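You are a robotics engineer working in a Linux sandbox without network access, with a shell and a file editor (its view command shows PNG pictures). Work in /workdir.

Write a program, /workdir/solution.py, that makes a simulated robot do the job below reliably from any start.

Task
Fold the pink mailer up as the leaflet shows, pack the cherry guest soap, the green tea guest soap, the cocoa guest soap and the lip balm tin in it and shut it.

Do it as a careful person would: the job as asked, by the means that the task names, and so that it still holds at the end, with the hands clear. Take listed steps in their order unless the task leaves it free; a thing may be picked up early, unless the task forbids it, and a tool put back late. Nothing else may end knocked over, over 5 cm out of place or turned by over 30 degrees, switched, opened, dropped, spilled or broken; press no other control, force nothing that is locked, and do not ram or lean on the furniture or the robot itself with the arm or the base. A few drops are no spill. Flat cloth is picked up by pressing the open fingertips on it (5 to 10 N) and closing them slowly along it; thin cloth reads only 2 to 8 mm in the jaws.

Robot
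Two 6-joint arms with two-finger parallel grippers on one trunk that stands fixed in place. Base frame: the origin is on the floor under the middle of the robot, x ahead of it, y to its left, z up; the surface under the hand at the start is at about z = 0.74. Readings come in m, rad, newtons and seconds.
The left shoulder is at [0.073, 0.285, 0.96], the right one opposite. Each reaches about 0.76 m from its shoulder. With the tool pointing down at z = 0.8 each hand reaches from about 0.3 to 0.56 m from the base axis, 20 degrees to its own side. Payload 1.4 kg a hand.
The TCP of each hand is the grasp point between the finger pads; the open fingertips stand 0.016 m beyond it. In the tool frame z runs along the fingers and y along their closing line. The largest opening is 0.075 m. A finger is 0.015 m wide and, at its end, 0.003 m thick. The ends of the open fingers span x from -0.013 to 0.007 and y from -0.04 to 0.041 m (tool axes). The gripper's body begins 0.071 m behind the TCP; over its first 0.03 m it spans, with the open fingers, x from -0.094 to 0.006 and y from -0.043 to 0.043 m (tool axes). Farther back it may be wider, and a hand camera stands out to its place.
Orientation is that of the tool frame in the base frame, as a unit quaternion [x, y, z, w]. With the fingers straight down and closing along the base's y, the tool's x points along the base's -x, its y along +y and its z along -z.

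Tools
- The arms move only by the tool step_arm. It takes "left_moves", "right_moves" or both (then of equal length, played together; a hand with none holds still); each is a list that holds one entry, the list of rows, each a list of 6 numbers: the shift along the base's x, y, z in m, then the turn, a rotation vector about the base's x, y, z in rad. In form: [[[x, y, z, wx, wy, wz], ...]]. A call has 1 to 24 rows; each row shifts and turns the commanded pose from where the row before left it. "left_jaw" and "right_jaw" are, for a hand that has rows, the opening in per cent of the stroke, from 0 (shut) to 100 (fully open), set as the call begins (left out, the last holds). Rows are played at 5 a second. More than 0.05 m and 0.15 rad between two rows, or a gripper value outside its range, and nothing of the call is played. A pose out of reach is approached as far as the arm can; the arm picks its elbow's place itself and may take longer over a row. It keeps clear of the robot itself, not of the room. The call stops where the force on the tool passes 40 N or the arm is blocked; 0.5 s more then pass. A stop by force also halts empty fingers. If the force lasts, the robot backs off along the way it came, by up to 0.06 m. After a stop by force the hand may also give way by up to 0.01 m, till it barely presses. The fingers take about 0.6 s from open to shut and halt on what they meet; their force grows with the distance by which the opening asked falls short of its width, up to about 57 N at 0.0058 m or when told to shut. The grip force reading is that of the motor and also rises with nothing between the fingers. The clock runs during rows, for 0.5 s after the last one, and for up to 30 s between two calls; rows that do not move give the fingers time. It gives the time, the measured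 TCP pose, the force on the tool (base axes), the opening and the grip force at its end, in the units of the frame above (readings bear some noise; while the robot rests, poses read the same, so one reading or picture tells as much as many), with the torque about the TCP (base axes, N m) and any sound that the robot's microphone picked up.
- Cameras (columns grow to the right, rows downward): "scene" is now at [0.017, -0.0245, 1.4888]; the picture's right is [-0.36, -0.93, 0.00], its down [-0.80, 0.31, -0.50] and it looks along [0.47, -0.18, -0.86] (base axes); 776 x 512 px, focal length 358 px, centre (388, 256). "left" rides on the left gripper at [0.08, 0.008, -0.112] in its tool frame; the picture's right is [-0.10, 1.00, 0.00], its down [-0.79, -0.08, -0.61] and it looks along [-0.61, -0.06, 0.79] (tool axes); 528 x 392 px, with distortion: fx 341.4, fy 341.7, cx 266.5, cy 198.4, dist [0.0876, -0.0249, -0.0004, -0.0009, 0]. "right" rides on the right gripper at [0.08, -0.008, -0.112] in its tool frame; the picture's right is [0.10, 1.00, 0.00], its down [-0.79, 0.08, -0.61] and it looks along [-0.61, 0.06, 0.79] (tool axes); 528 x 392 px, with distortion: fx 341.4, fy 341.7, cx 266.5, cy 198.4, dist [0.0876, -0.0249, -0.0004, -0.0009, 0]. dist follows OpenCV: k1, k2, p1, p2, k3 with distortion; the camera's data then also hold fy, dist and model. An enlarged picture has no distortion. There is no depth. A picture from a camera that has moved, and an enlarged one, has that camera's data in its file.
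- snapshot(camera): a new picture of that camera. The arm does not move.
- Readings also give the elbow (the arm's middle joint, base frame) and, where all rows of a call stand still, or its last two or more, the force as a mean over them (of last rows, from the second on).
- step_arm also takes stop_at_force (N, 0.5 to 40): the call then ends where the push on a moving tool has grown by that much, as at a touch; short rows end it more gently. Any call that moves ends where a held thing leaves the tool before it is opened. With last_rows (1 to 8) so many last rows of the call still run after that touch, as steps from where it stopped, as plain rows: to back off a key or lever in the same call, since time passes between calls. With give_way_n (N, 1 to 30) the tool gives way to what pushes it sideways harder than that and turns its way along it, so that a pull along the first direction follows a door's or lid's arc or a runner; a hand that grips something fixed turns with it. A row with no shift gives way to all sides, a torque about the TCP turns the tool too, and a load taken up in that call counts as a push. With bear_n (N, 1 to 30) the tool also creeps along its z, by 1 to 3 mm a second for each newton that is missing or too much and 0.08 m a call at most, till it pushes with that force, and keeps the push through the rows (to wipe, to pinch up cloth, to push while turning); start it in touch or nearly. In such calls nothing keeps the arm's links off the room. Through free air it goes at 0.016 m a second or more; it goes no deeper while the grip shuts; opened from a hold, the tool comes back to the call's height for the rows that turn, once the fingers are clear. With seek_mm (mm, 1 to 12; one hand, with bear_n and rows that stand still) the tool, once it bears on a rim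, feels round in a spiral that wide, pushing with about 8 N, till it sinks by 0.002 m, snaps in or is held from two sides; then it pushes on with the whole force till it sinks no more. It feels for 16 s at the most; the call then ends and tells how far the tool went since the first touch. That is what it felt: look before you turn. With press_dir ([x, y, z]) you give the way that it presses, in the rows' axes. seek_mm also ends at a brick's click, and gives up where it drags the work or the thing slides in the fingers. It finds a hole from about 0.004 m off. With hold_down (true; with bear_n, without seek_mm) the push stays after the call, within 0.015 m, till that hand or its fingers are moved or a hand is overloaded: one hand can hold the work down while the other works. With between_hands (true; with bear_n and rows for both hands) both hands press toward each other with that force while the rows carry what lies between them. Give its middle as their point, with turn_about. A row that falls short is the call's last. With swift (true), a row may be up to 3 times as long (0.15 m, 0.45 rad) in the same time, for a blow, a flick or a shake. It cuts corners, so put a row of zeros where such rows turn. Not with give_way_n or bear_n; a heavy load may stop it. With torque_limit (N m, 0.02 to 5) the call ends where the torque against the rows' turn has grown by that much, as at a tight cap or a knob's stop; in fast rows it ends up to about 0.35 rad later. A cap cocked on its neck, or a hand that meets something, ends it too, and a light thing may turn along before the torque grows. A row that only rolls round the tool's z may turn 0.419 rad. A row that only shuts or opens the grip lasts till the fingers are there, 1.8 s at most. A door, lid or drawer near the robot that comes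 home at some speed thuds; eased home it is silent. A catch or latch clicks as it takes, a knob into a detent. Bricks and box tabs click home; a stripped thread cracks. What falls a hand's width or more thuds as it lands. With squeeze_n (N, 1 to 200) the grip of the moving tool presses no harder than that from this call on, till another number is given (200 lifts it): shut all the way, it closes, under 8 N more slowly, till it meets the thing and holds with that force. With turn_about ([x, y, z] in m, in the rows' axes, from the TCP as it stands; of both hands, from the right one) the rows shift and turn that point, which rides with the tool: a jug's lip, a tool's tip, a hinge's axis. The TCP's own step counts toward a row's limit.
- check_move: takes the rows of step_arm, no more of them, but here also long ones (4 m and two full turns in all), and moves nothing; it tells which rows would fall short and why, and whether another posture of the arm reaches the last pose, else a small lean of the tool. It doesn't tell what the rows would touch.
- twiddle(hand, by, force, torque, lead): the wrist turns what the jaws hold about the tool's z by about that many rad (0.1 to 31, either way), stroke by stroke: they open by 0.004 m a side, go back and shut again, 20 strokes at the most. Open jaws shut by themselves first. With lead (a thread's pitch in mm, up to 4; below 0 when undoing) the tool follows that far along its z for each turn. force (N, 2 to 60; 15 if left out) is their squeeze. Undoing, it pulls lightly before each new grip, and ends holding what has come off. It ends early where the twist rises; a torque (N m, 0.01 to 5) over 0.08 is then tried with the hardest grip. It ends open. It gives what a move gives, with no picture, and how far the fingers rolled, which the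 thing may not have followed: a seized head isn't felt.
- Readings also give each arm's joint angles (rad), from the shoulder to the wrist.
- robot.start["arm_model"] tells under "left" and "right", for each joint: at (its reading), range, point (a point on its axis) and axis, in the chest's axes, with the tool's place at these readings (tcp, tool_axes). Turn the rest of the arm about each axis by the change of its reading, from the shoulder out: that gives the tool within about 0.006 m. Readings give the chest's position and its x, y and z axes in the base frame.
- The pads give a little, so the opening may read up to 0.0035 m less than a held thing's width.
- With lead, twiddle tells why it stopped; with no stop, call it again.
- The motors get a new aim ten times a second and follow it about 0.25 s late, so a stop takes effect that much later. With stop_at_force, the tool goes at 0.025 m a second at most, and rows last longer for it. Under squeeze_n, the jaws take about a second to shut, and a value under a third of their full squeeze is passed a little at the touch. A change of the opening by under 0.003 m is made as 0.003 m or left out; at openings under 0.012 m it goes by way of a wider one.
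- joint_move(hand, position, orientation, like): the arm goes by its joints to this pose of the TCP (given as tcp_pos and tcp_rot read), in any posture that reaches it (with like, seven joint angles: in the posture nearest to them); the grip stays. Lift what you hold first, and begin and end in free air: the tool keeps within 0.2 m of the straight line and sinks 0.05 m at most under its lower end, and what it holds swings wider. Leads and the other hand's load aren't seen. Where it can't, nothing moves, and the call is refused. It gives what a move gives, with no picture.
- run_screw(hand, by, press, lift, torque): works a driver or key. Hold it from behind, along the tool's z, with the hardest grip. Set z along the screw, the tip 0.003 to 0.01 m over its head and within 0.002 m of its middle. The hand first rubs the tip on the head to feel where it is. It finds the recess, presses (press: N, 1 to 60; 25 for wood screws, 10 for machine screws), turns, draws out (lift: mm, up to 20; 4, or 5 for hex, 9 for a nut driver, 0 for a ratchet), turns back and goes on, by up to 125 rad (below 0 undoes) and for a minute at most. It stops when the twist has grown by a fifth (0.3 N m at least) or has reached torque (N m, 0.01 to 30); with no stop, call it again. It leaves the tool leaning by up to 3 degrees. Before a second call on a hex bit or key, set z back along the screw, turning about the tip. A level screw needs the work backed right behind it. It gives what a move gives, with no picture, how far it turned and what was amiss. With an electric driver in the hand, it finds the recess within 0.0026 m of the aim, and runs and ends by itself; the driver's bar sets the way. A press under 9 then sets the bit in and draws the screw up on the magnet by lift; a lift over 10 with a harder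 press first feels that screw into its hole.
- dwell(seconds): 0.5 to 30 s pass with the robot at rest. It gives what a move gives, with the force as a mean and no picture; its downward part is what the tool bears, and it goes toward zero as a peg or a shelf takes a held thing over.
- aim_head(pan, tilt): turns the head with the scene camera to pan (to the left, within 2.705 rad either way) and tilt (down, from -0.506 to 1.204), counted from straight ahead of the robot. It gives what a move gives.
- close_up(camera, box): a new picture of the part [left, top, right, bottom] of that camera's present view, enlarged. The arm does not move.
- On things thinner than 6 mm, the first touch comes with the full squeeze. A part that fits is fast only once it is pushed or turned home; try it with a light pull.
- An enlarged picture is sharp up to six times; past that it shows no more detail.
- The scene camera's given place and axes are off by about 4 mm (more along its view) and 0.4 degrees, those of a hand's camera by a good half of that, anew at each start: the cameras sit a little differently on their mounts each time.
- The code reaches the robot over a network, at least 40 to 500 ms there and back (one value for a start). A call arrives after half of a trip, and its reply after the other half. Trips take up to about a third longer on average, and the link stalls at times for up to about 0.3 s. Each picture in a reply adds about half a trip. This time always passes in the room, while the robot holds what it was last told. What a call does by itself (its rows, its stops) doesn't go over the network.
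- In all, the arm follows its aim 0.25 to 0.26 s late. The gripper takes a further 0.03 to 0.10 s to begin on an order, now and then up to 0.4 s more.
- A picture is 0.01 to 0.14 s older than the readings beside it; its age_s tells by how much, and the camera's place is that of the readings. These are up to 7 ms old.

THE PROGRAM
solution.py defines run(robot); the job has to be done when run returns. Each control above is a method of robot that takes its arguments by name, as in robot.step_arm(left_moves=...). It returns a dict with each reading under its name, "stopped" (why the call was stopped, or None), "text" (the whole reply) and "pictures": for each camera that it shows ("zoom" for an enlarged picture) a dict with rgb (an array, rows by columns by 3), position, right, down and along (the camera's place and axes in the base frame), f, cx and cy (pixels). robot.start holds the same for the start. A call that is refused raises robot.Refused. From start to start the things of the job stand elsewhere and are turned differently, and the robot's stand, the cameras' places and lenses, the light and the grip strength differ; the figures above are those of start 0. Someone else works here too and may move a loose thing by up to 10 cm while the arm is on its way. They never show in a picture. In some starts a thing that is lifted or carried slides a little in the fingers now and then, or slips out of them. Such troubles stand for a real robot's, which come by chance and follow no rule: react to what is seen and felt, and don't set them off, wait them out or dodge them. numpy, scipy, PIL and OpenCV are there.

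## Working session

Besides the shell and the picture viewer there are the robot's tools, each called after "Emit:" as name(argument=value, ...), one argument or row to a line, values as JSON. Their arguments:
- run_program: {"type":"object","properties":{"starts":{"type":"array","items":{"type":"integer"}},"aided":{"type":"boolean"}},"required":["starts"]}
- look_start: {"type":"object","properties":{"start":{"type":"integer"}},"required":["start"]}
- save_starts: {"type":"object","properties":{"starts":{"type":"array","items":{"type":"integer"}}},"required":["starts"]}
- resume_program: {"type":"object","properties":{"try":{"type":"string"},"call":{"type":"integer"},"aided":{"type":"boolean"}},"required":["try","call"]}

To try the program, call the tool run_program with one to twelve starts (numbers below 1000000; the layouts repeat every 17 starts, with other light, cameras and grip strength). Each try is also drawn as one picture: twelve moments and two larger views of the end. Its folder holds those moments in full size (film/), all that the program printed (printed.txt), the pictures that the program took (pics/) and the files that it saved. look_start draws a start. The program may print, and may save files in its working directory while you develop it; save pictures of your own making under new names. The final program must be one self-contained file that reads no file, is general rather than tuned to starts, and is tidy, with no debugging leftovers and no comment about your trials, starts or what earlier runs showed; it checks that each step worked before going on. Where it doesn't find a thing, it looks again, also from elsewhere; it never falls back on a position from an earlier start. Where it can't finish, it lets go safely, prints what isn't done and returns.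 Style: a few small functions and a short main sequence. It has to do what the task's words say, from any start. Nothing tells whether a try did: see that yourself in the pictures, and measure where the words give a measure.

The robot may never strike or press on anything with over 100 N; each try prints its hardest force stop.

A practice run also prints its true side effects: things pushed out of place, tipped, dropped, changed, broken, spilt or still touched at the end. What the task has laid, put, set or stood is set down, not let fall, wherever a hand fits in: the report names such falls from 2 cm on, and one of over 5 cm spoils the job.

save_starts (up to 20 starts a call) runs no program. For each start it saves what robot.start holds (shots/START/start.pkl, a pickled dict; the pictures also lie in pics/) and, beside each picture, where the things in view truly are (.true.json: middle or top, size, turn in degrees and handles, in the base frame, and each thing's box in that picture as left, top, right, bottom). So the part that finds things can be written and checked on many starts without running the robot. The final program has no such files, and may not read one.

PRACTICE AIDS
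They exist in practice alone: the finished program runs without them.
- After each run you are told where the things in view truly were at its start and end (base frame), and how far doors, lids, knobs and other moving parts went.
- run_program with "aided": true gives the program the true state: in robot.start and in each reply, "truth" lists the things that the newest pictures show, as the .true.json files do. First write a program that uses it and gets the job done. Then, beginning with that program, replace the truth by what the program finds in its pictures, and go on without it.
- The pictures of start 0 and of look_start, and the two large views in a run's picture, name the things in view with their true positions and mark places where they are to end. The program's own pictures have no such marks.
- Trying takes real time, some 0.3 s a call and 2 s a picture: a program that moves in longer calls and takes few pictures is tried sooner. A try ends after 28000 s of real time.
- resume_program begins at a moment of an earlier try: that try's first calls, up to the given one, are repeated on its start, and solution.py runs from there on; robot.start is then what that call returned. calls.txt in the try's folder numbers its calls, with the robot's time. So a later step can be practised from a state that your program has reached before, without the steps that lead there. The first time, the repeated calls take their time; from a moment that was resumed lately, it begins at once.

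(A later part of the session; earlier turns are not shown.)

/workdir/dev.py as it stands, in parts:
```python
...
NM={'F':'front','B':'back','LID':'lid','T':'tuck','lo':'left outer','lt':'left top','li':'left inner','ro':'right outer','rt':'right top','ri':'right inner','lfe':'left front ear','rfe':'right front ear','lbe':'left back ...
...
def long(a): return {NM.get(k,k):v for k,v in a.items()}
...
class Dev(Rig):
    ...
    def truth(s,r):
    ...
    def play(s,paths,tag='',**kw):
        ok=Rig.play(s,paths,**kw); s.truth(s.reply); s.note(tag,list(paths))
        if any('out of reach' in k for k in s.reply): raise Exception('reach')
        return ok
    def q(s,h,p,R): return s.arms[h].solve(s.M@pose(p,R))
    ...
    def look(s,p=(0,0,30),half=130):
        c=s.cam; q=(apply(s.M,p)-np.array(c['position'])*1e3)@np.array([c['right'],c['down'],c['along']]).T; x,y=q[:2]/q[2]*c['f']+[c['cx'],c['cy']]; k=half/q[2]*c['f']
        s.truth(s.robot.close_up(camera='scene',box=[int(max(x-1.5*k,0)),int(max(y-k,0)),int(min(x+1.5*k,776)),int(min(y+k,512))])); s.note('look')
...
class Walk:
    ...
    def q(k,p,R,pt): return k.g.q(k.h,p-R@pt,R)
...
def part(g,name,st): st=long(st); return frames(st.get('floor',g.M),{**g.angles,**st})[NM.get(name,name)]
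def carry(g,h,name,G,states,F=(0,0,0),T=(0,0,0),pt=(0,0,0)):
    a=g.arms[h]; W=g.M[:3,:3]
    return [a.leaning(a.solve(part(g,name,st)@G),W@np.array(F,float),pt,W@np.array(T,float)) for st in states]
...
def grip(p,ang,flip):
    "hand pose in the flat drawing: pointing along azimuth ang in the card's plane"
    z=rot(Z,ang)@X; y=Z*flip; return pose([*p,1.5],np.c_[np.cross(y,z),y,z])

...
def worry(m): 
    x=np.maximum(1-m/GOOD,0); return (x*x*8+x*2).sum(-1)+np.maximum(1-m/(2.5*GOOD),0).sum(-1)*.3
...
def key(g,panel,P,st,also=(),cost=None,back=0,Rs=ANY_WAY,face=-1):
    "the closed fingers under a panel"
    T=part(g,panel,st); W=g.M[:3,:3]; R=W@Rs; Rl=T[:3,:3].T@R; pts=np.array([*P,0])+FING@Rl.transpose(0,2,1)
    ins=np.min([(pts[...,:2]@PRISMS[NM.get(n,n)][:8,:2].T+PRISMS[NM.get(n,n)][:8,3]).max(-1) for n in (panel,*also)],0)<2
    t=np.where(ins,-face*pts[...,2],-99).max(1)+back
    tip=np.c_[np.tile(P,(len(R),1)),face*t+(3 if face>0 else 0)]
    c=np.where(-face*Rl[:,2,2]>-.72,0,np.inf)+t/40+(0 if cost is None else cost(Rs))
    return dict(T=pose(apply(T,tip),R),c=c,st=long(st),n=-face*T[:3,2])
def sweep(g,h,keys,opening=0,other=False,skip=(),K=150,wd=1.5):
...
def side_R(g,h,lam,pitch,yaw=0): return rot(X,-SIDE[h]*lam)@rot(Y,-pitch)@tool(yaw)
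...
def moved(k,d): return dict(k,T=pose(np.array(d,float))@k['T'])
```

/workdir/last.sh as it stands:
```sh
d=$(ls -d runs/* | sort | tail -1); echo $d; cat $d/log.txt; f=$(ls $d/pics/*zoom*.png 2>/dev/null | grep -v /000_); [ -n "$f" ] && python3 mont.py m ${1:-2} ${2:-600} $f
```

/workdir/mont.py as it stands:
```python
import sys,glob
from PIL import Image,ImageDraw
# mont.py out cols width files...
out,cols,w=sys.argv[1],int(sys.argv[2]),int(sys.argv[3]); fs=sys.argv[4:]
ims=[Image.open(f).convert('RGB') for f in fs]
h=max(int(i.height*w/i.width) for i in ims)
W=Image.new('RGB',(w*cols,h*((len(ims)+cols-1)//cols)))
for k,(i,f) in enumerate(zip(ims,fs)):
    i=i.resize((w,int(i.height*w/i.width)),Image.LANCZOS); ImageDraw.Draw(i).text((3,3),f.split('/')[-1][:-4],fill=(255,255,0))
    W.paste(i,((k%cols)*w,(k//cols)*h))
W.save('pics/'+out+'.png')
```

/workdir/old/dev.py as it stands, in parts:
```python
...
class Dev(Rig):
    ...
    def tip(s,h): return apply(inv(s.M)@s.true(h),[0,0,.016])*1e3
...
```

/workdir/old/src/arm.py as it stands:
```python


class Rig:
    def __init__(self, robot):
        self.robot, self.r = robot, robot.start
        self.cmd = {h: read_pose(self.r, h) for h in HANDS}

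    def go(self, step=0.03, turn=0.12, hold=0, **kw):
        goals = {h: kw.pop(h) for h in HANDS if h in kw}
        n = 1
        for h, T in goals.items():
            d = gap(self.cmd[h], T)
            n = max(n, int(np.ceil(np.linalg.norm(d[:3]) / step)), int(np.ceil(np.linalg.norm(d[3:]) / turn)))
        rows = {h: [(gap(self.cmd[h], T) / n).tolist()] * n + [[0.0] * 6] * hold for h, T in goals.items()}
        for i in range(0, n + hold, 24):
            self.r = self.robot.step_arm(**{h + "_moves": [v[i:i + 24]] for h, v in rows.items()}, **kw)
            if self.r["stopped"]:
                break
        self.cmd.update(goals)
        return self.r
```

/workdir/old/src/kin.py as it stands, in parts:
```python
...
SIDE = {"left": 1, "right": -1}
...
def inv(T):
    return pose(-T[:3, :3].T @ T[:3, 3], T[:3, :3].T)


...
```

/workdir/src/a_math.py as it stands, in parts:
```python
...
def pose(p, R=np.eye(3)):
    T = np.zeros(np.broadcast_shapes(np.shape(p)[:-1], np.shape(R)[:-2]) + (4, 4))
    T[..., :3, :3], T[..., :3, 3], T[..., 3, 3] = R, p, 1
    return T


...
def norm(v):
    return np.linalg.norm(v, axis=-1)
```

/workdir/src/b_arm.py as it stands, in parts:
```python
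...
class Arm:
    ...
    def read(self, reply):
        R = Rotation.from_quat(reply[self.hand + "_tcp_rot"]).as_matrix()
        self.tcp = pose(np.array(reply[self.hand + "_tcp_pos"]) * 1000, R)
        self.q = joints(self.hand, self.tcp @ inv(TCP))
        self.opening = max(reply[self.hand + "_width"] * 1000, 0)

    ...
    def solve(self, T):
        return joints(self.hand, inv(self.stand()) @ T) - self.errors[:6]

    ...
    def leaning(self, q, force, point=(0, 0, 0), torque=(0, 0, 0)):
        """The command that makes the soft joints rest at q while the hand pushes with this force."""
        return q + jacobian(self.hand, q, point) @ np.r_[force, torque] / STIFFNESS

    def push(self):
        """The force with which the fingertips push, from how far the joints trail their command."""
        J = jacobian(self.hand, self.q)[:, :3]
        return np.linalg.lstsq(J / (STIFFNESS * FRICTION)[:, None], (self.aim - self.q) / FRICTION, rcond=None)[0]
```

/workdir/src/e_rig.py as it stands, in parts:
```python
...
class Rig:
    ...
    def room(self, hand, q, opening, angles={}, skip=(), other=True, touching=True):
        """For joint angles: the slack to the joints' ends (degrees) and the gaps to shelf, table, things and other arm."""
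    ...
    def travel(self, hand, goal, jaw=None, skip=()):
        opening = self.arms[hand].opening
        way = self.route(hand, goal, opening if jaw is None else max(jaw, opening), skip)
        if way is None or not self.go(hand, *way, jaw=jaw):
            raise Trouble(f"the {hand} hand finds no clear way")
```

Emit:
resume_program(
  try="runs/061_start14",
  call=66,
  aided=true,
)

```text
start 14: the program ran to its end; ended at 105 s after 9 calls; force stops 0; side effects: mailer front is still touched; mailer right inner is still touched; picture: runs/066_start14/film.png
truly, at the start (base frame, m): pink mailer middle [0.412, -0.109, 0.741], turned -109.0 degrees; cherry guest soap middle [0.509, 0.232, 0.757], turned 64.0 degrees; pink mailer inside top [0.416, -0.11, 0.743], turned -109.0 degrees; green tea guest soap middle [0.419, 0.276, 0.757], turned 64.0 degrees; cocoa guest soap middle [0.371, -0.4, 0.757], turned -90.0 degrees; lip balm tin middle [0.471, -0.4, 0.757], turned -90.0 degrees; pink mailer right outer wall middle [0.367, -0.236, 0.741], turned to 0.0 degrees (shut 90.0, open 0.0); pink mailer right wall top middle [0.356, -0.269, 0.741], turned to 0.0 degrees (shut 90.0, open 0.0); pink mailer right inner wall middle [0.344, -0.302, 0.741], turned to 0.0 degrees (shut 90.0, open 0.0); pink mailer right back ear middle [0.458, -0.261, 0.741], turned to 0.0 degrees (shut 90.0, open 0.0); pink mailer right front ear middle [0.28, -0.199, 0.741], turned to -0.0 degrees (shut 90.0, open 0.0); sample board middle [0.421, -0.4, 0.744], turned -90.0 degrees; pink mailer back wall middle [0.502, -0.14, 0.741], turned to -0.0 degrees (shut 90.0, open 0.0); pink mailer front wall middle [0.322, -0.077, 0.741], turned to 0.0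 degrees (shut 90.0, open 0.0); pink mailer right lid wing middle [0.554, -0.281, 0.741], turned to 0.0 degrees (shut 90.0, open 0.0); pink mailer left front ear middle [0.365, 0.044, 0.741], turned to -0.0 degrees (shut 90.0, open 0.0)
truly, at the end (base frame, m): pink mailer middle [0.405, -0.094, 0.741], turned -108.0 degrees; cherry guest soap middle [0.509, 0.232, 0.757], turned 64.0 degrees; pink mailer inside top [0.409, -0.095, 0.743], turned -108.0 degrees; green tea guest soap middle [0.419, 0.276, 0.757], turned 64.0 degrees; cocoa guest soap middle [0.371, -0.4, 0.757], turned -90.0 degrees; lip balm tin middle [0.471, -0.4, 0.757], turned -90.0 degrees; pink mailer right inner wall middle [0.365, -0.221, 0.837], turned to 7.9 degrees (shut 90.0, open 0.0); pink mailer front wall middle [0.338, -0.073, 0.772], turned to 79.0 degrees (shut 90.0, open 0.0); pink mailer right wall top middle [0.366, -0.217, 0.803], turned to 9.0 degrees (shut 90.0, open 0.0); pink mailer left front ear middle [0.377, 0.05, 0.771], turned to 0.3 degrees (shut 90.0, open 0.0); pink mailer right front ear middle [0.334, -0.18, 0.777], turned to 83.5 degrees (shut 90.0, open 0.0); pink mailer right outer wall middle [0.37, -0.204, 0.771], turned to 66.7 degrees (shut 90.0, open 0.0); pink mailer left outer wall middle [0.446, 0.035, 0.742], turned to 0.7 degrees (shut 90.0, open 0.0); pink mailer right back ear middle [0.433, -0.217, 0.782], turned to 72.4 degrees (shut 90.0, open 0.0); pink mailer left wall top middle [0.456, 0.068, 0.742], turned to 1.3 degrees (shut 90.0, open 0.0); pink mailer back wall middle [0.486, -0.12, 0.765], turned to 47.2 degrees (shut 90.0, open 0.0)
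truly, parts that move: pink mailer right outer wall turns from 90 (shut) to 0 (open) degrees: 0 at the start, 0 to 66.7 on the way, 66.7 at the end; pink mailer right wall top turns from 90 (shut) to 0 (open) degrees: 0 at the start, 0 to 9.5 on the way, 9 at the end; pink mailer right inner wall turns from 90 (shut) to 0 (open) degrees: 0 at the start, 0 to 8.4 on the way, 7.9 at the end; pink mailer right back ear turns from 90 (shut) to 0 (open) degrees: 0 at the start, 0 to 72.4 on the way, 72.4 at the end; pink mailer right front ear turns from 90 (shut) to 0 (open) degrees: -0 at the start, -0 to 83.5 on the way, 83.5 at the end; pink mailer back wall turns from 90 (shut) to 0 (open) degrees: -0 at the start, -0 to 47.2 on the way, 47.2 at the end; pink mailer front wall turns from 90 (shut) to 0 (open) degrees: 0 at the start, 0 to 90.3 on the way, 79 at the end; pink mailer right lid wing turns from 90 (shut) to 0 (open) degrees: 0 at the start, 0 to 0 on the way, 0 at the end
```

```bash
cd /workdir; sh last.sh 3 520
```

```text
runs/066_start14
   sweep right cost 12.5 0.4s 
       lean 60 to 120 x38 [ 14.6  45.5  27.   22.5 285.3] 
       lean 60 to 120 x38 [ 19.7  57.2  29.1   8.4 252.9] 
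       lean 50 to 120 x40 [ 12.   53.9  16.6   6.1 257.2] 
       lean 60 to 120 x38 [ 16.5  63.3  53.9  10.6 226.3] 
       lean 60 to 120 x46 [ 19.   75.3  63.3  16.9 194.9] 
       lean 60 to 120 x46 [ 19.2  87.3  77.1  25.2 162.3]
68  r[ -39.1 -253.    36.3] P[ 0.1 -0.6  0.6]  M([0.402, -0.097, 0.762], -109.0, 8)
69  r[ -44.5 -216.6   34. ] P[ 0.3  2.2 -0.5] ri=0.6 rt=0.7 ro=2 M([0.404, -0.095, 0.762], -109.0, 8)
70 look  
71 down l[-90.5  51.6  27.9] P[  4.4  -2.1 -13.4] w2.4/59 r[ -44.2 -215.3    9.6] P[-0.3  1.8 -1.3] ri=3.3 F=64.1 rt=3.8 ro=7.4 lo=0.8 lt=1.3 M([0.398, -0.084, 0.742], -108.0, 0)
72 up l[-90.1  50.5  28. ] P[  4.6  -3.3 -14. ] w2.4/59 r[ -44.3 -195.1   58.3] P[-0.4  1.3  2. ] ri=8.4 rt=9.3 ro=24 M([0.399, -0.085, 0.742], -108.0, 0)
73 up l[-84.   46.3  28.6] P[  2.6  -3.  -12.6] w2.4/58 r[ -41.1 -169.    80.5] P[-0.2  3.5  0.4] F=65.2 rfe=63.7 ro=44 rbe=53.1 B=47.1 M([0.403, -0.091, 0.741], -108.0, 0)
74 up l[-72.9  44.7  31.7] P[-0.5 -1.9 -8. ] w2.4/59 r[ -43.9 -134.9   98.6] P[ 0.1  4.1 -0.7] ri=8 F=79 rfe=83.4 ro=66.2 rbe=72 M([0.405, -0.094, 0.741], -108.0, 0)
75 look  
```

View /workdir/pics/m.png

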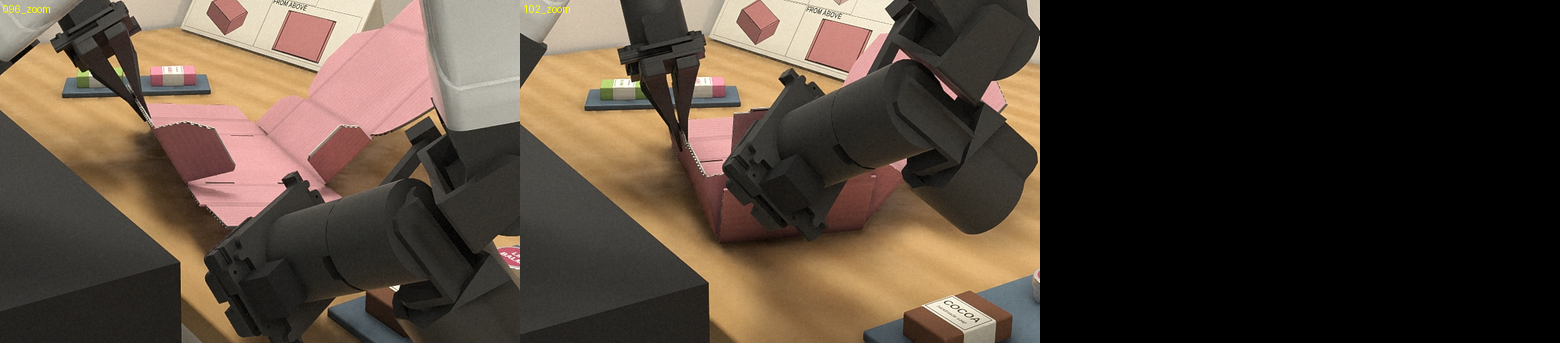

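```bash
cd /workdir; cat > solution.py <<'E'
exec(open('/workdir/dev.py').read())
def run(robot):
    g=Dev(robot,14,('066_start14',75)); h='left'; o='right'; arm=g.arms[o]; s=SIDE[o]; g.frozen=0; g.truth(robot.start); g.frozen=1
    G=inv(part(g,'F',{}))@g.arms[h].tip(); u=-15
    g.go(h,*carry(g,h,'F',G,[{'F':72}],F=[0,0,-9]))
    g.go(o,arm.solve(g.M@pose([0,s*75,-10])@inv(g.M)@arm.tip()),tag='off')
    def P(v,z,lam=0,w=0,F=(0,0),pitch=22):
        R=side_R(g,o,lam,pitch); pt=np.array([0,-s*w/2,0]); q=g.q(o,np.array([u,s*v,z])-R@pt,R)
        print('    ',v,z,g.room(o,q,w,skip=[NM[k] for k in ('ro','rt','ri','rfe','rbe')]),file=g.log)
        return arm.leaning(q,g.M[:3,:3]@[0,s*F[0],F[1]],pt)
    H=lambda F,f=0,N=10:carry(g,h,'F',G,[{'F':F}],F=[0,s*f,-N])
    g.travel(o,P(215,45,50))
    g.go(o,P(185,62,48),P(155,88,32,F=(-1,1)))
    g.play({o:[P(125,100,15,F=(-2,0))],h:H(80,2)},step=15)
    g.play({o:[P(110,103,5,F=(-3,0))],h:H(91,3)},step=15)
    g.look((0,-80,70),130)
    g.go(o,P(112,103,0,75),jaw=75)
    for v,z,F in ((90,103,(-4,0)),(72,95,(-3,-2)),(58,72,(-1,-3)),(60,45,(1,-2))):
        g.play({o:[P(v,z,0,75,F)],h:H(91,-F[0])},step=10)
    g.look((0,-80,70),130)
    g.go(o,P(62,33,0,75)); g.go(o,P(80,33,0,40),jaw=40); g.go(o,P(94,33,0,10),jaw=0,squeeze_n=20,rest=5)
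    g.look((0,-80,70),130)
E
```

```text
(no output)
```

Emit:
resume_program(
  try="runs/066_start14",
  call=75,
  aided=true,
)

```text
start 14: the program crashed; ended at 113 s after 3 calls; force stops 0; side effects: mailer front is still touched; picture: runs/067_start14/film.png
truly, at the start (base frame, m): pink mailer middle [0.412, -0.109, 0.741], turned -109.0 degrees; cherry guest soap middle [0.509, 0.232, 0.757], turned 64.0 degrees; pink mailer inside top [0.416, -0.11, 0.743], turned -109.0 degrees; green tea guest soap middle [0.419, 0.276, 0.757], turned 64.0 degrees; cocoa guest soap middle [0.371, -0.4, 0.757], turned -90.0 degrees; lip balm tin middle [0.471, -0.4, 0.757], turned -90.0 degrees; pink mailer right outer wall middle [0.367, -0.236, 0.741], turned to 0.0 degrees (shut 90.0, open 0.0); pink mailer right wall top middle [0.356, -0.269, 0.741], turned to 0.0 degrees (shut 90.0, open 0.0); pink mailer right inner wall middle [0.344, -0.302, 0.741], turned to 0.0 degrees (shut 90.0, open 0.0); pink mailer right back ear middle [0.458, -0.261, 0.741], turned to 0.0 degrees (shut 90.0, open 0.0); pink mailer right front ear middle [0.28, -0.199, 0.741], turned to -0.0 degrees (shut 90.0, open 0.0); sample board middle [0.421, -0.4, 0.744], turned -90.0 degrees; pink mailer back wall middle [0.502, -0.14, 0.741], turned to -0.0 degrees (shut 90.0, open 0.0); pink mailer front wall middle [0.322, -0.077, 0.741], turned to 0.0 degrees (shut 90.0, open 0.0); pink mailer right lid wing middle [0.554, -0.281, 0.741], turned to 0.0 degrees (shut 90.0, open 0.0); pink mailer left front ear middle [0.365, 0.044, 0.741], turned to -0.0 degrees (shut 90.0, open 0.0)
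truly, at the end (base frame, m): pink mailer middle [0.405, -0.094, 0.741], turned -108.0 degrees; cherry guest soap middle [0.509, 0.232, 0.757], turned 64.0 degrees; pink mailer inside top [0.409, -0.095, 0.743], turned -108.0 degrees; green tea guest soap middle [0.419, 0.276, 0.757], turned 64.0 degrees; cocoa guest soap middle [0.371, -0.4, 0.757], turned -90.0 degrees; lip balm tin middle [0.471, -0.4, 0.757], turned -90.0 degrees; pink mailer right inner wall middle [0.347, -0.276, 0.791], turned to 1.1 degrees (shut 90.0, open 0.0); pink mailer front wall middle [0.335, -0.072, 0.771], turned to 72.6 degrees (shut 90.0, open 0.0); pink mailer right wall top middle [0.356, -0.248, 0.773], turned to 1.0 degrees (shut 90.0, open 0.0); pink mailer left front ear middle [0.374, 0.051, 0.77], turned to 0.3 degrees (shut 90.0, open 0.0); pink mailer right outer wall middle [0.365, -0.219, 0.757], turned to 28.5 degrees (shut 90.0, open 0.0); pink mailer right front ear middle [0.322, -0.189, 0.778], turned to 56.8 degrees (shut 90.0, open 0.0); pink mailer left outer wall middle [0.446, 0.035, 0.742], turned to 0.7 degrees (shut 90.0, open 0.0); pink mailer right back ear middle [0.434, -0.227, 0.779], turned to 51.5 degrees (shut 90.0, open 0.0); sample board middle [0.421, -0.4, 0.744], turned -90.0 degrees; pink mailer left wall top middle [0.456, 0.068, 0.742], turned to 1.3 degrees (shut 90.0, open 0.0)
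truly, parts that move: pink mailer right outer wall turns from 90 (shut) to 0 (open) degrees: 0 at the start, 0 to 67 on the way, 28.5 at the end; pink mailer right wall top turns from 90 (shut) to 0 (open) degrees: 0 at the start, 0 to 9.5 on the way, 1 at the end; pink mailer right inner wall turns from 90 (shut) to 0 (open) degrees: 0 at the start, 0 to 8.4 on the way, 1.1 at the end; pink mailer right back ear turns from 90 (shut) to 0 (open) degrees: 0 at the start, 0 to 72.6 on the way, 51.5 at the end; pink mailer right front ear turns from 90 (shut) to 0 (open) degrees: -0 at the start, -0 to 83.5 on the way, 56.8 at the end; pink mailer back wall turns from 90 (shut) to 0 (open) degrees: -0 at the start, -0 to 47.2 on the way, 47.2 at the end; pink mailer front wall turns from 90 (shut) to 0 (open) degrees: 0 at the start, 0 to 90.3 on the way, 72.6 at the end; pink mailer right lid wing turns from 90 (shut) to 0 (open) degrees: 0 at the start, 0 to 0 on the way, 0 at the end
Traceback (most recent call last):
  File "solution.py", line 12, in run
    g.travel(o,P(215,45,50))
    ~~~~~~~~^^^^^^^^^^^^^^^^
  File "/workdir/src/e_rig.py", line 112, in travel
    if way is None or not self.go(hand, *way, jaw=jaw):
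                          ~~~~~~~^^^^^^^^^^^^^^^^^^^^^
  File "/workdir/src/e_rig.py", line 73, in go
    return self.play({hand: path or [self.arms[hand].aim]}, **options)
           ~~~~~~~~~^^^^^^^^^^^^^^^^^^^^^^^^^^^^^^^^^^^^^^^^^^^^^^^^^^
  File "<string>", line 52, in play
Exception: reach
```

```bash
cd /workdir; sh last.sh 3 520
```

```text
runs/067_start14
76  l[-77.   40.   30.9] P[  1.5  -0.9 -11.6] w2.4/59 ri=7.5 F=72.7 rt=8.6 rfe=81.1 ro=67 rbe=72.6 M([0.405, -0.094, 0.742], -108.0, 0)
77 off r[ -43.  -213.4   89.8] P[-0.5 -1.2  0.8] ri=1.1 rt=1 rfe=56.9 ro=28.5 rbe=51.5 M([0.405, -0.094, 0.741], -108.0, 0)
     215 45 [ 25.3  -0.3  59.5  46.6 228.1]
78  r[ -13.  -219.8   43.3] P[0. 0. 0.]  [right hand out of reach, approached as far as the arm can: row 23 (row 23: the arm would meet the robot's body; short by 0.004 m and 0.017 rad)]
```

View /workdir/pics/m.png

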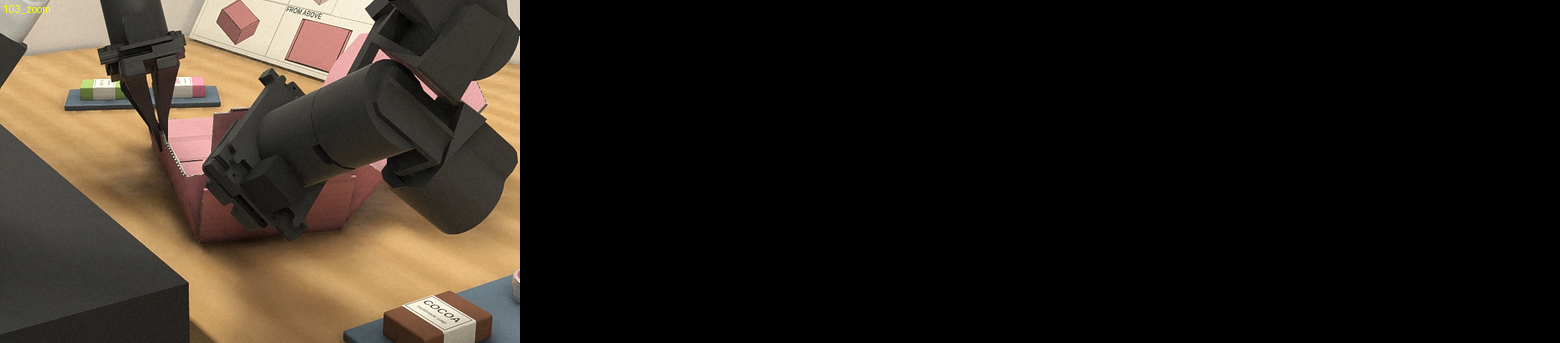

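```bash
cd /workdir; sed -i "s/('066_start14',75)/('067_start14',77)/; /g.go(h,\*carry(g,h,'F',G,\[{'F':72}\]/d; /tag='off'/d; s/R=side_R(g,o,lam,pitch)/R=side_R(g,o,lam,pitch*(1-lam\/50))/" solution.py
```

```text
(no output)
```

Emit:
resume_program(
  try="runs/067_start14",
  call=77,
  aided=true,
)

```text
start 14: the program ran to its end; ended at 129 s after 15 calls; force stops 0; side effects: mailer front is still touched; mailer right inner is still touched; picture: runs/068_start14/film.png
truly, at the start (base frame, m): pink mailer middle [0.412, -0.109, 0.741], turned -109.0 degrees; cherry guest soap middle [0.509, 0.232, 0.757], turned 64.0 degrees; pink mailer inside top [0.416, -0.11, 0.743], turned -109.0 degrees; green tea guest soap middle [0.419, 0.276, 0.757], turned 64.0 degrees; cocoa guest soap middle [0.371, -0.4, 0.757], turned -90.0 degrees; lip balm tin middle [0.471, -0.4, 0.757], turned -90.0 degrees; pink mailer right outer wall middle [0.367, -0.236, 0.741], turned to 0.0 degrees (shut 90.0, open 0.0); pink mailer right wall top middle [0.356, -0.269, 0.741], turned to 0.0 degrees (shut 90.0, open 0.0); pink mailer right inner wall middle [0.344, -0.302, 0.741], turned to 0.0 degrees (shut 90.0, open 0.0); pink mailer right back ear middle [0.458, -0.261, 0.741], turned to 0.0 degrees (shut 90.0, open 0.0); pink mailer right front ear middle [0.28, -0.199, 0.741], turned to -0.0 degrees (shut 90.0, open 0.0); sample board middle [0.421, -0.4, 0.744], turned -90.0 degrees; pink mailer back wall middle [0.502, -0.14, 0.741], turned to -0.0 degrees (shut 90.0, open 0.0); pink mailer front wall middle [0.322, -0.077, 0.741], turned to 0.0 degrees (shut 90.0, open 0.0); pink mailer right lid wing middle [0.554, -0.281, 0.741],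 turned to 0.0 degrees (shut 90.0, open 0.0); pink mailer left front ear middle [0.365, 0.044, 0.741], turned to -0.0 degrees (shut 90.0, open 0.0)
truly, at the end (base frame, m): pink mailer middle [0.405, -0.094, 0.741], turned -108.0 degrees; cherry guest soap middle [0.509, 0.232, 0.757], turned 64.0 degrees; pink mailer inside top [0.409, -0.095, 0.743], turned -108.0 degrees; green tea guest soap middle [0.419, 0.276, 0.757], turned 64.0 degrees; cocoa guest soap middle [0.371, -0.4, 0.757], turned -90.0 degrees; lip balm tin middle [0.471, -0.4, 0.757], turned -90.0 degrees; pink mailer right inner wall middle [0.385, -0.158, 0.811], turned to 47.0 degrees (shut 90.0, open 0.0); pink mailer right wall top middle [0.375, -0.19, 0.807], turned to 39.5 degrees (shut 90.0, open 0.0); pink mailer front wall middle [0.344, -0.075, 0.773], turned to 90.7 degrees (shut 90.0, open 0.0); pink mailer right front ear middle [0.341, -0.179, 0.771], turned to 90.2 degrees (shut 90.0, open 0.0); pink mailer right outer wall middle [0.374, -0.192, 0.773], turned to 90.5 degrees (shut 90.0, open 0.0); pink mailer left front ear middle [0.383, 0.048, 0.772], turned to 0.3 degrees (shut 90.0, open 0.0); pink mailer right back ear middle [0.431, -0.197, 0.781], turned to 109.8 degrees (shut 90.0, open 0.0); pink mailer left outer wall middle [0.446, 0.035, 0.742], turned to 0.6 degrees (shut 90.0, open 0.0); pink mailer back wall middle [0.481, -0.118, 0.769], turned to 59.6 degrees (shut 90.0, open 0.0); pink mailer left wall top middle [0.456, 0.068, 0.742], turned to 1.3 degrees (shut 90.0, open 0.0)
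truly, parts that move: pink mailer right outer wall turns from 90 (shut) to 0 (open) degrees: 0 at the start, 0 to 91.1 on the way, 90.5 at the end; pink mailer right wall top turns from 90 (shut) to 0 (open) degrees: 0 at the start, 0 to 49 on the way, 39.5 at the end; pink mailer right inner wall turns from 90 (shut) to 0 (open) degrees: 0 at the start, 0 to 47 on the way, 47 at the end; pink mailer right back ear turns from 90 (shut) to 0 (open) degrees: 0 at the start, 0 to 109.8 on the way, 109.8 at the end; pink mailer right front ear turns from 90 (shut) to 0 (open) degrees: -0 at the start, -0 to 110.8 on the way, 90.2 at the end; pink mailer back wall turns from 90 (shut) to 0 (open) degrees: -0 at the start, -0 to 59.6 on the way, 59.6 at the end; pink mailer front wall turns from 90 (shut) to 0 (open) degrees: 0 at the start, 0 to 90.8 on the way, 90.7 at the end; pink mailer right lid wing turns from 90 (shut) to 0 (open) degrees: 0 at the start, 0 to 0 on the way, 0 at the end
```

```bash
cd /workdir; sh last.sh 2 700
```

```text
runs/068_start14
     215 45 [ 35.1  36.3  60.7  42.  228.8]
78  r[ -12.4 -217.7   44.8] P[-0.5  0.7  0.3]  M([0.405, -0.094, 0.741], -108.0, 0)
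     185 62 [ 36.2  52.   78.9  66.1 196.8]
     155 88 [ 42.1  81.9 113.   99.1 161.5]
79  r[ -15.  -152.9   89.7] P[ 0.1  1.3 -0.7] ri=5.4 rt=6.2 ro=58.5 rfe=77.4 rbe=65.9
     125 100 [ 45.1  95.7 130.1  87.4 118.5]
80  r[ -17.9 -122.5   95.6] P[-0.3 -0.5  3.4] l[-73.7  38.9  31.8] P[-0.7 -1.5 -8.5] w2.4/60 ri=6 F=79.4 rt=7 rfe=86.1 ro=76.1 rbe=79.4
     110 103 [ 49.8  95.4 134.1  83.6  78.8]
81  r[-14.2 -99.2 107.2] P[0.2 1.  0. ] l[-66.6  38.7  33. ] P[-0.4 -2.5 -8.6] w2.4/59 F=90.4 ro=88.9 rfe=89.5 rbe=89.8
82 look  
     112 103 [ 45.4  83.6 134.1  76.7  80.3]
83  r[ -13.5 -146.9  104.9] P[ 0.5  0.1 -2.6] w74.5/0 rt=6.2 ro=86.5 rbe=87
     90 103 [ 48.6  87.9 134.1  76.7  59.9]
84  r[ -16.8 -123.8  103.8] P[-0.3  2.6  2.7] w74.4/0 l[-66.1  38.1  33.3] P[-0.2 -3.8 -9.5] w2.4/59 ri=12.4 rt=14.6 rfe=90 ro=90.4 rbe=93.9 B=47.6
     72 95 [ 50.5  85.8 126.1  69.4  36.6]
85  r[ -17.4 -110.7   94.8] P[-0.   2.4 -0.4] w74.5/0 l[-66.1  38.5  33.2] P[-0.2 -2.8 -9.4] w2.4/59 ri=13.6 rt=35.3 rbe=99.4 B=49.2
     58 72 [ 50.4  74.9 103.1  49.5  20.7]
86  r[ -17.3 -101.8   80.2] P[ 1.6  1.9 -8.6] w74.2/0 l[-65.8  39.5  32.8] P[-0.2 -0.9 -9.5] w2.4/59 rt=49 ri=24 rbe=105.9 B=56.1
     60 45 [47.7 63.3 76.1 30.8 26.1]
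87  r[ -16.9 -102.8   74.4] P[  6.4   2.9 -28.5] w74.1/0 l[-65.1  41.4  32.6] P[-0.4  0.9 -9.6] w2.4/59 rt=38.9 ri=41 rfe=91.1 rbe=106.5 B=57
88 look  
     62 33 [46.5 59.4 64.1 26.2 34.3]
89  r[ -16.8 -101.    70.5] P[  8.6   5.3 -35.6] w74.0/0 ri=43.2 rfe=110.8 ro=91.1 rbe=107.9 B=57.9
     80 33 [46.4 59.2 64.1 26.2 37.9]
90  r[-15.2 -86.   68.7] P[  7.9   4.2 -30.8] w39.4/0 ri=45.1 rfe=107.7 rbe=108.5 B=58.5
     94 33 [46.6 59.5 64.1 26.2 36.4]
91  r[ -9.3 -78.4  68.6] P[  7.    3.3 -26.9] ri=46.9 rt=39.5 rfe=90.2 ro=90.5 rbe=109.7 B=59.5
92 look  
```

View /workdir/pics/m.png

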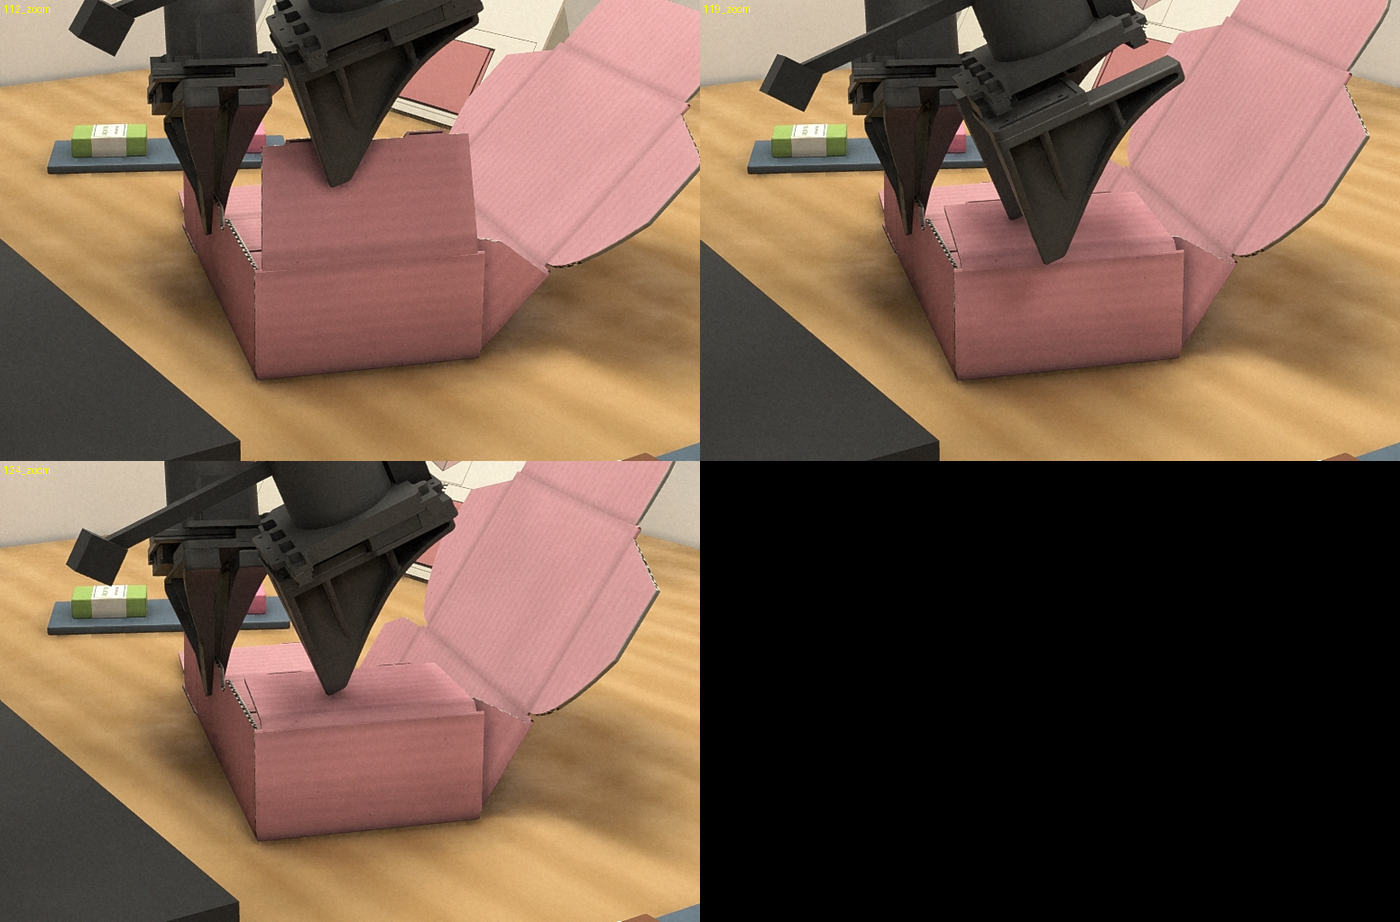

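```bash
cd /workdir
cat >> dev.py <<'E'
def sideq(g,o,u,v,z,lam=0,w=0,F=(0,0),pitch=22):
    s=SIDE[o]; R=side_R(g,o,lam,pitch*(1-lam/50)); pt=np.array([0,-s*w/2,0]); q=g.q(o,np.array([u,s*v,z])-R@pt,R)
    return g.arms[o].leaning(q,g.M[:3,:3]@[0,s*F[0],F[1]],pt)
E
cat > solution.py <<'E'
exec(open('/workdir/dev.py').read())
def run(robot):
    g=Dev(robot,14,('068_start14',85)); h='left'; o='right'; arm=g.arms[o]; s=SIDE[o]; g.frozen=1; a=g.arms[h]
    P=lambda *k,**kw:sideq(g,o,-15,*k,**kw)
    g.go(o,P(64,86,0,75,(-1,-3)),step=10)
    g.go(h,a.q); g.go(h,jaw=30,rest=2); g.go(h,a.solve(a.tip()@pose([0,0,-55])),tag='let go')
    B0=g.angles['back']
    ks=[key(g,'lw',(185,122),{'B':b},('LID',),back=bk) for b,bk in ((B0,10),(B0,0),(75,0),(93,0))]; ks=[moved(ks[0],g.M[:3,:3]@[0,45,0])]+ks
    qs,c=sweep(g,h,ks,other=True)
    g.travel(h,qs[0],jaw=0); g.go(h,qs[1]); g.look((0,-40,70),150)
    for q,k in zip(qs[3:],ks[3:]): g.go(h,a.leaning(q,k['n']*1),step=15,tag='lid')
    g.look((0,-40,70),150)
    for v,z,F in ((58,72,(-1,-3)),(57,58,(0,-3)),(60,45,(1,-2))):
        g.go(o,P(v,z,0,75,F),step=10)
        if norm(arm.push())>12: return g.look((0,-80,70),130)
    g.look((0,-80,70),130)
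    g.go(o,P(62,33,0,75)); g.go(o,P(80,33,0,40),jaw=40); g.go(o,P(94,33,0,10),jaw=0,squeeze_n=20,rest=5)
    g.look((0,-80,70),130)
E
```

```text
(no output)
```

Emit:
resume_program(
  try="runs/068_start14",
  call=85,
  aided=true,
)

```text
start 14: the program ran to its end; ended at 141 s after 14 calls; force stops 0; side effects: mailer left dust is still touched; mailer right inner is still touched; picture: runs/069_start14/film.png
truly, at the start (base frame, m): pink mailer middle [0.412, -0.109, 0.741], turned -109.0 degrees; cherry guest soap middle [0.509, 0.232, 0.757], turned 64.0 degrees; pink mailer inside top [0.416, -0.11, 0.743], turned -109.0 degrees; green tea guest soap middle [0.419, 0.276, 0.757], turned 64.0 degrees; cocoa guest soap middle [0.371, -0.4, 0.757], turned -90.0 degrees; lip balm tin middle [0.471, -0.4, 0.757], turned -90.0 degrees; pink mailer right outer wall middle [0.367, -0.236, 0.741], turned to 0.0 degrees (shut 90.0, open 0.0); pink mailer right wall top middle [0.356, -0.269, 0.741], turned to 0.0 degrees (shut 90.0, open 0.0); pink mailer right inner wall middle [0.344, -0.302, 0.741], turned to 0.0 degrees (shut 90.0, open 0.0); pink mailer right back ear middle [0.458, -0.261, 0.741], turned to 0.0 degrees (shut 90.0, open 0.0); pink mailer right front ear middle [0.28, -0.199, 0.741], turned to -0.0 degrees (shut 90.0, open 0.0); sample board middle [0.421, -0.4, 0.744], turned -90.0 degrees; pink mailer back wall middle [0.502, -0.14, 0.741], turned to -0.0 degrees (shut 90.0, open 0.0); pink mailer front wall middle [0.322, -0.077, 0.741], turned to 0.0 degrees (shut 90.0, open 0.0); pink mailer right lid wing middle [0.554, -0.281, 0.741], turned to 0.0 degrees (shut 90.0, open 0.0); pink mailer left front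 ear middle [0.365, 0.044, 0.741], turned to -0.0 degrees (shut 90.0, open 0.0)
truly, at the end (base frame, m): pink mailer middle [0.39, -0.075, 0.747], turned -96.0 degrees; cherry guest soap middle [0.509, 0.232, 0.757], turned 64.0 degrees; pink mailer inside top [0.394, -0.075, 0.748], turned -96.0 degrees; green tea guest soap middle [0.419, 0.276, 0.757], turned 64.0 degrees; cocoa guest soap middle [0.371, -0.4, 0.757], turned -90.0 degrees; lip balm tin middle [0.471, -0.4, 0.757], turned -90.0 degrees; pink mailer left lid wing middle [0.516, 0.021, 0.868], turned to 8.9 degrees (shut 90.0, open 0.0); pink mailer right wall top middle [0.38, -0.169, 0.807], turned to 26.3 degrees (shut 90.0, open 0.0); pink mailer right inner wall middle [0.383, -0.136, 0.812], turned to 53.8 degrees (shut 90.0, open 0.0); pink mailer right front ear middle [0.329, -0.159, 0.78], turned to 115.2 degrees (shut 90.0, open 0.0); pink mailer right outer wall middle [0.379, -0.174, 0.773], turned to 99.2 degrees (shut 90.0, open 0.0); pink mailer right back ear middle [0.437, -0.169, 0.781], turned to 117.4 degrees (shut 90.0, open 0.0); pink mailer lid middle [0.507, -0.093, 0.86], turned to 6.9 degrees (shut 90.0, open 0.0); pink mailer front wall middle [0.314, -0.068, 0.776], turned to 68.3 degrees (shut 90.0, open 0.0); pink mailer back wall middle [0.469, -0.085, 0.775], turned to 60.7 degrees (shut 90.0, open 0.0); pink mailer tuck flap middle [0.541, -0.101, 0.943], turned to 0.0 degrees (shut 90.0, open 0.0)
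truly, parts that move: pink mailer right outer wall turns from 90 (shut) to 0 (open) degrees: 0 at the start, 0 to 99.3 on the way, 99.2 at the end; pink mailer right wall top turns from 90 (shut) to 0 (open) degrees: 0 at the start, 0 to 49.4 on the way, 26.3 at the end; pink mailer right inner wall turns from 90 (shut) to 0 (open) degrees: 0 at the start, 0 to 53.8 on the way, 53.8 at the end; pink mailer right back ear turns from 90 (shut) to 0 (open) degrees: 0 at the start, 0 to 117.4 on the way, 117.4 at the end; pink mailer right front ear turns from 90 (shut) to 0 (open) degrees: -0 at the start, -0 to 115.3 on the way, 115.2 at the end; pink mailer back wall turns from 90 (shut) to 0 (open) degrees: -0 at the start, -0 to 60.7 on the way, 60.7 at the end; pink mailer front wall turns from 90 (shut) to 0 (open) degrees: 0 at the start, 0 to 90.8 on the way, 68.3 at the end; pink mailer right lid wing turns from 90 (shut) to 0 (open) degrees: 0 at the start, 0 to 1.4 on the way, 1.4 at the end
```

```bash
cd /workdir; sh last.sh 3 520
```

```text
runs/069_start14
86  r[ -17.3 -105.2   87. ] P[ 0.1  0.9 -2.7] w74.5/0 rt=48.6 rbe=103.7 B=52.8 M([0.405, -0.094, 0.741], -108.0, 0)
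87  l[-64.6  39.5  34.3] P[ 0.1 -0.5 -1.1] w2.4/59  M([0.405, -0.094, 0.742], -108.0, 0)
88  l[-65.   39.8  34.6] P[ 0.1 -0.5 -1.2] w30.4/0 ri=13.2 F=82.1 M([0.406, -0.094, 0.741], -108.0, 0)
89 let go l[-66.8  63.7  78.2] P[-0.1  0.1  2.3] w30.4/0 rfe=90.4
   sweep left cost 12.9 0.1s 
       lean 90 to -60 x-150 [ 21.1 243.7  33.6  50.5 249.9] 
       lean 90 to -60 x-150 [ 25.7 237.6  33.8  10.7 214.5] 
       lean 90 to -60 x-150 [ 25.7 239.4  39.8   5.5 208. ] 
       lean 80 to -80 x-158 [ 10.1 264.4  36.7   7.8 178.6] 
       lean 70 to -80 x-157 [ 19.2 274.4  75.4   8.2 166.8]
91  l[164.5 166.   89. ] P[-0.   0.3 -0.6] rt=49.4 ri=12.6 rfe=91 B=53.3 LID=-0.2 M([0.406, -0.093, 0.741], -108.0, 0)
92  l[159.4 124.   74. ] P[ 1.  -0.9 -0.1] 
93 look  
94 lid l[105.8 122.2  94. ] P[-1.5  0.1  1.7] lw=6.5 rt=46.9 ri=20.6 rfe=91.6 rbe=103.1 LID=0.4 M([0.402, -0.086, 0.75], -104.0, 5)
95 lid l[ 77.2 126.7 111.3] P[-1.  -1.2  0.1] lw=5.9 rt=43.8 ri=28.1 rfe=95.9 rbe=103.5 LID=3.4 F=74.6 B=58.3 M([0.39, -0.076, 0.756], -96.0, 8)
96 look  rfe=97.4 F=71.3
97  r[-22.3 -94.1  78.1] P[ 2.1  0.8 -7.8] w74.5/0 lw=6.8 rt=31.3 ri=46.6 rfe=109.1 ro=96.8 rbe=113.1 F=69.2 B=59.7 M([0.389, -0.075, 0.753], -96.0, 7)
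98  r[-22.6 -88.   71.6] P[  3.9   0.4 -14.9] w74.5/0 lw=8.7 rt=26.3 ri=53.8 rfe=115.2 ro=99.2 rbe=117.3 LID=6.9 F=68.3 B=60.7 M([0.39, -0.075, 0.747], -96.0, 3)
99 look  
```

View /workdir/pics/m.png

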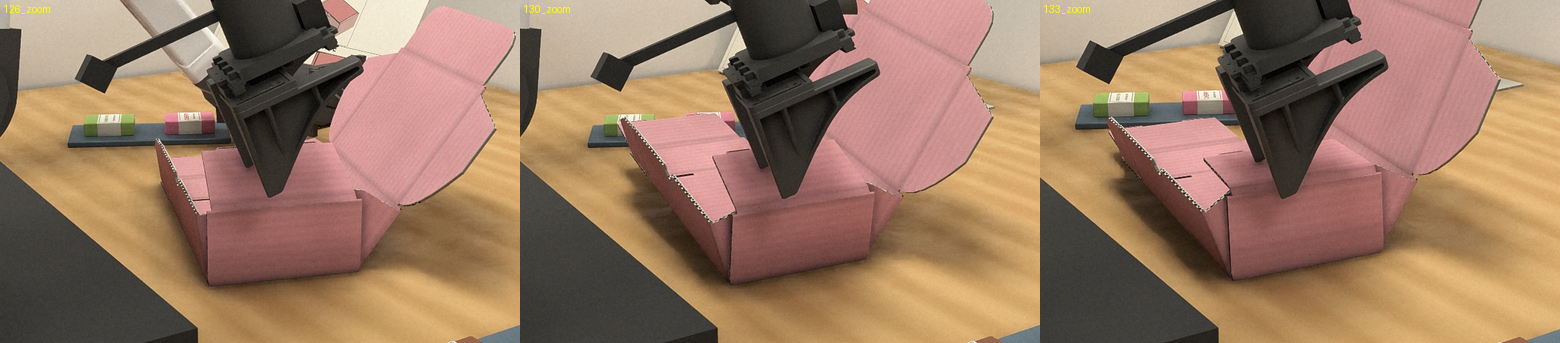

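```bash
cd /workdir
cat >> dev.py <<'E'
def choose_grip(g,h,name,Gs,states,skip=(),w=40,back=50,other=True,cost=0):
    a=g.arms[h]; Gs=np.array(Gs); sk=[NM.get(n,n) for n in (name,*skip)]
    T0=part(g,name,states[0])@Gs; m=g.room(h,a.solve(T0@pose([0,0,-back])),w,long(states[0]),(),other); m=np.minimum(m,g.room(h,a.solve(T0),w,long(states[0]),sk,other))
    for st in states: m=np.minimum(m,g.room(h,a.solve(part(g,name,st)@Gs),3,long(st),sk,other))
    c=worry(m)+cost; i=c.argmin(); print('   grip',h,name,Gs[i,:2,3],f'ang {np.degrees(np.arctan2(Gs[i,1,2],Gs[i,0,2])):.0f} flip {Gs[i,2,1]:.0f} cost {c[i]:.1f}',m[i],file=g.log,flush=True)
    return Gs[i]
def take(g,h,name,G,st={},w=40,back=50):
    a=g.arms[h]; T=part(g,name,st)@G
    g.travel(h,a.solve(T@pose([0,0,-back])),jaw=w); g.go(h,a.solve(T),step=20); g.go(h,jaw=0,rest=2,squeeze_n=200,tag='grip')
def drop(g,h,w=30,back=55):
    a=g.arms[h]; g.go(h,a.q); g.go(h,jaw=w,rest=1); g.go(h,a.solve(a.tip()@pose([0,0,-back])),tag='let go')
E
cat > solution.py <<'E'
exec(open('/workdir/dev.py').read())
def run(robot):
    g=Dev(robot,14,('069_start14',89)); h='left'; o='right'; arm=g.arms[o]; s=SIDE[o]; g.frozen=1; a=g.arms[h]
    P=lambda *k,**kw:sideq(g,o,-15,*k,**kw)
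    sts=[{'B':b} for b in (g.angles['back'],65,78,91)]
    G=choose_grip(g,h,'lw',[grip((u,110),an,f) for u in (180,195,210) for an in range(-170,-40,10) for f in (1,-1)],sts,['LID'])
    take(g,h,'lw',G)
    for st in sts[1:]: g.go(h,*carry(g,h,'lw',G,[st],F=[0,0,-1]),step=15,tag='lid')
    g.look((0,-40,70),150)
    for v,z,F in ((58,72,(-1,-3)),(57,58,(0,-3)),(60,45,(1,-2))):
        g.go(o,P(v,z,0,75,F),step=10)
        if norm(arm.push())>12: return g.look((0,-80,70),130)
    g.look((0,-80,70),130)
    g.go(o,P(62,33,0,75)); g.go(o,P(80,33,0,40),jaw=40); g.go(o,P(94,33,0,10),jaw=0,squeeze_n=20,rest=5)
    g.look((0,-80,70),130)
E
```

```text
(no output)
```

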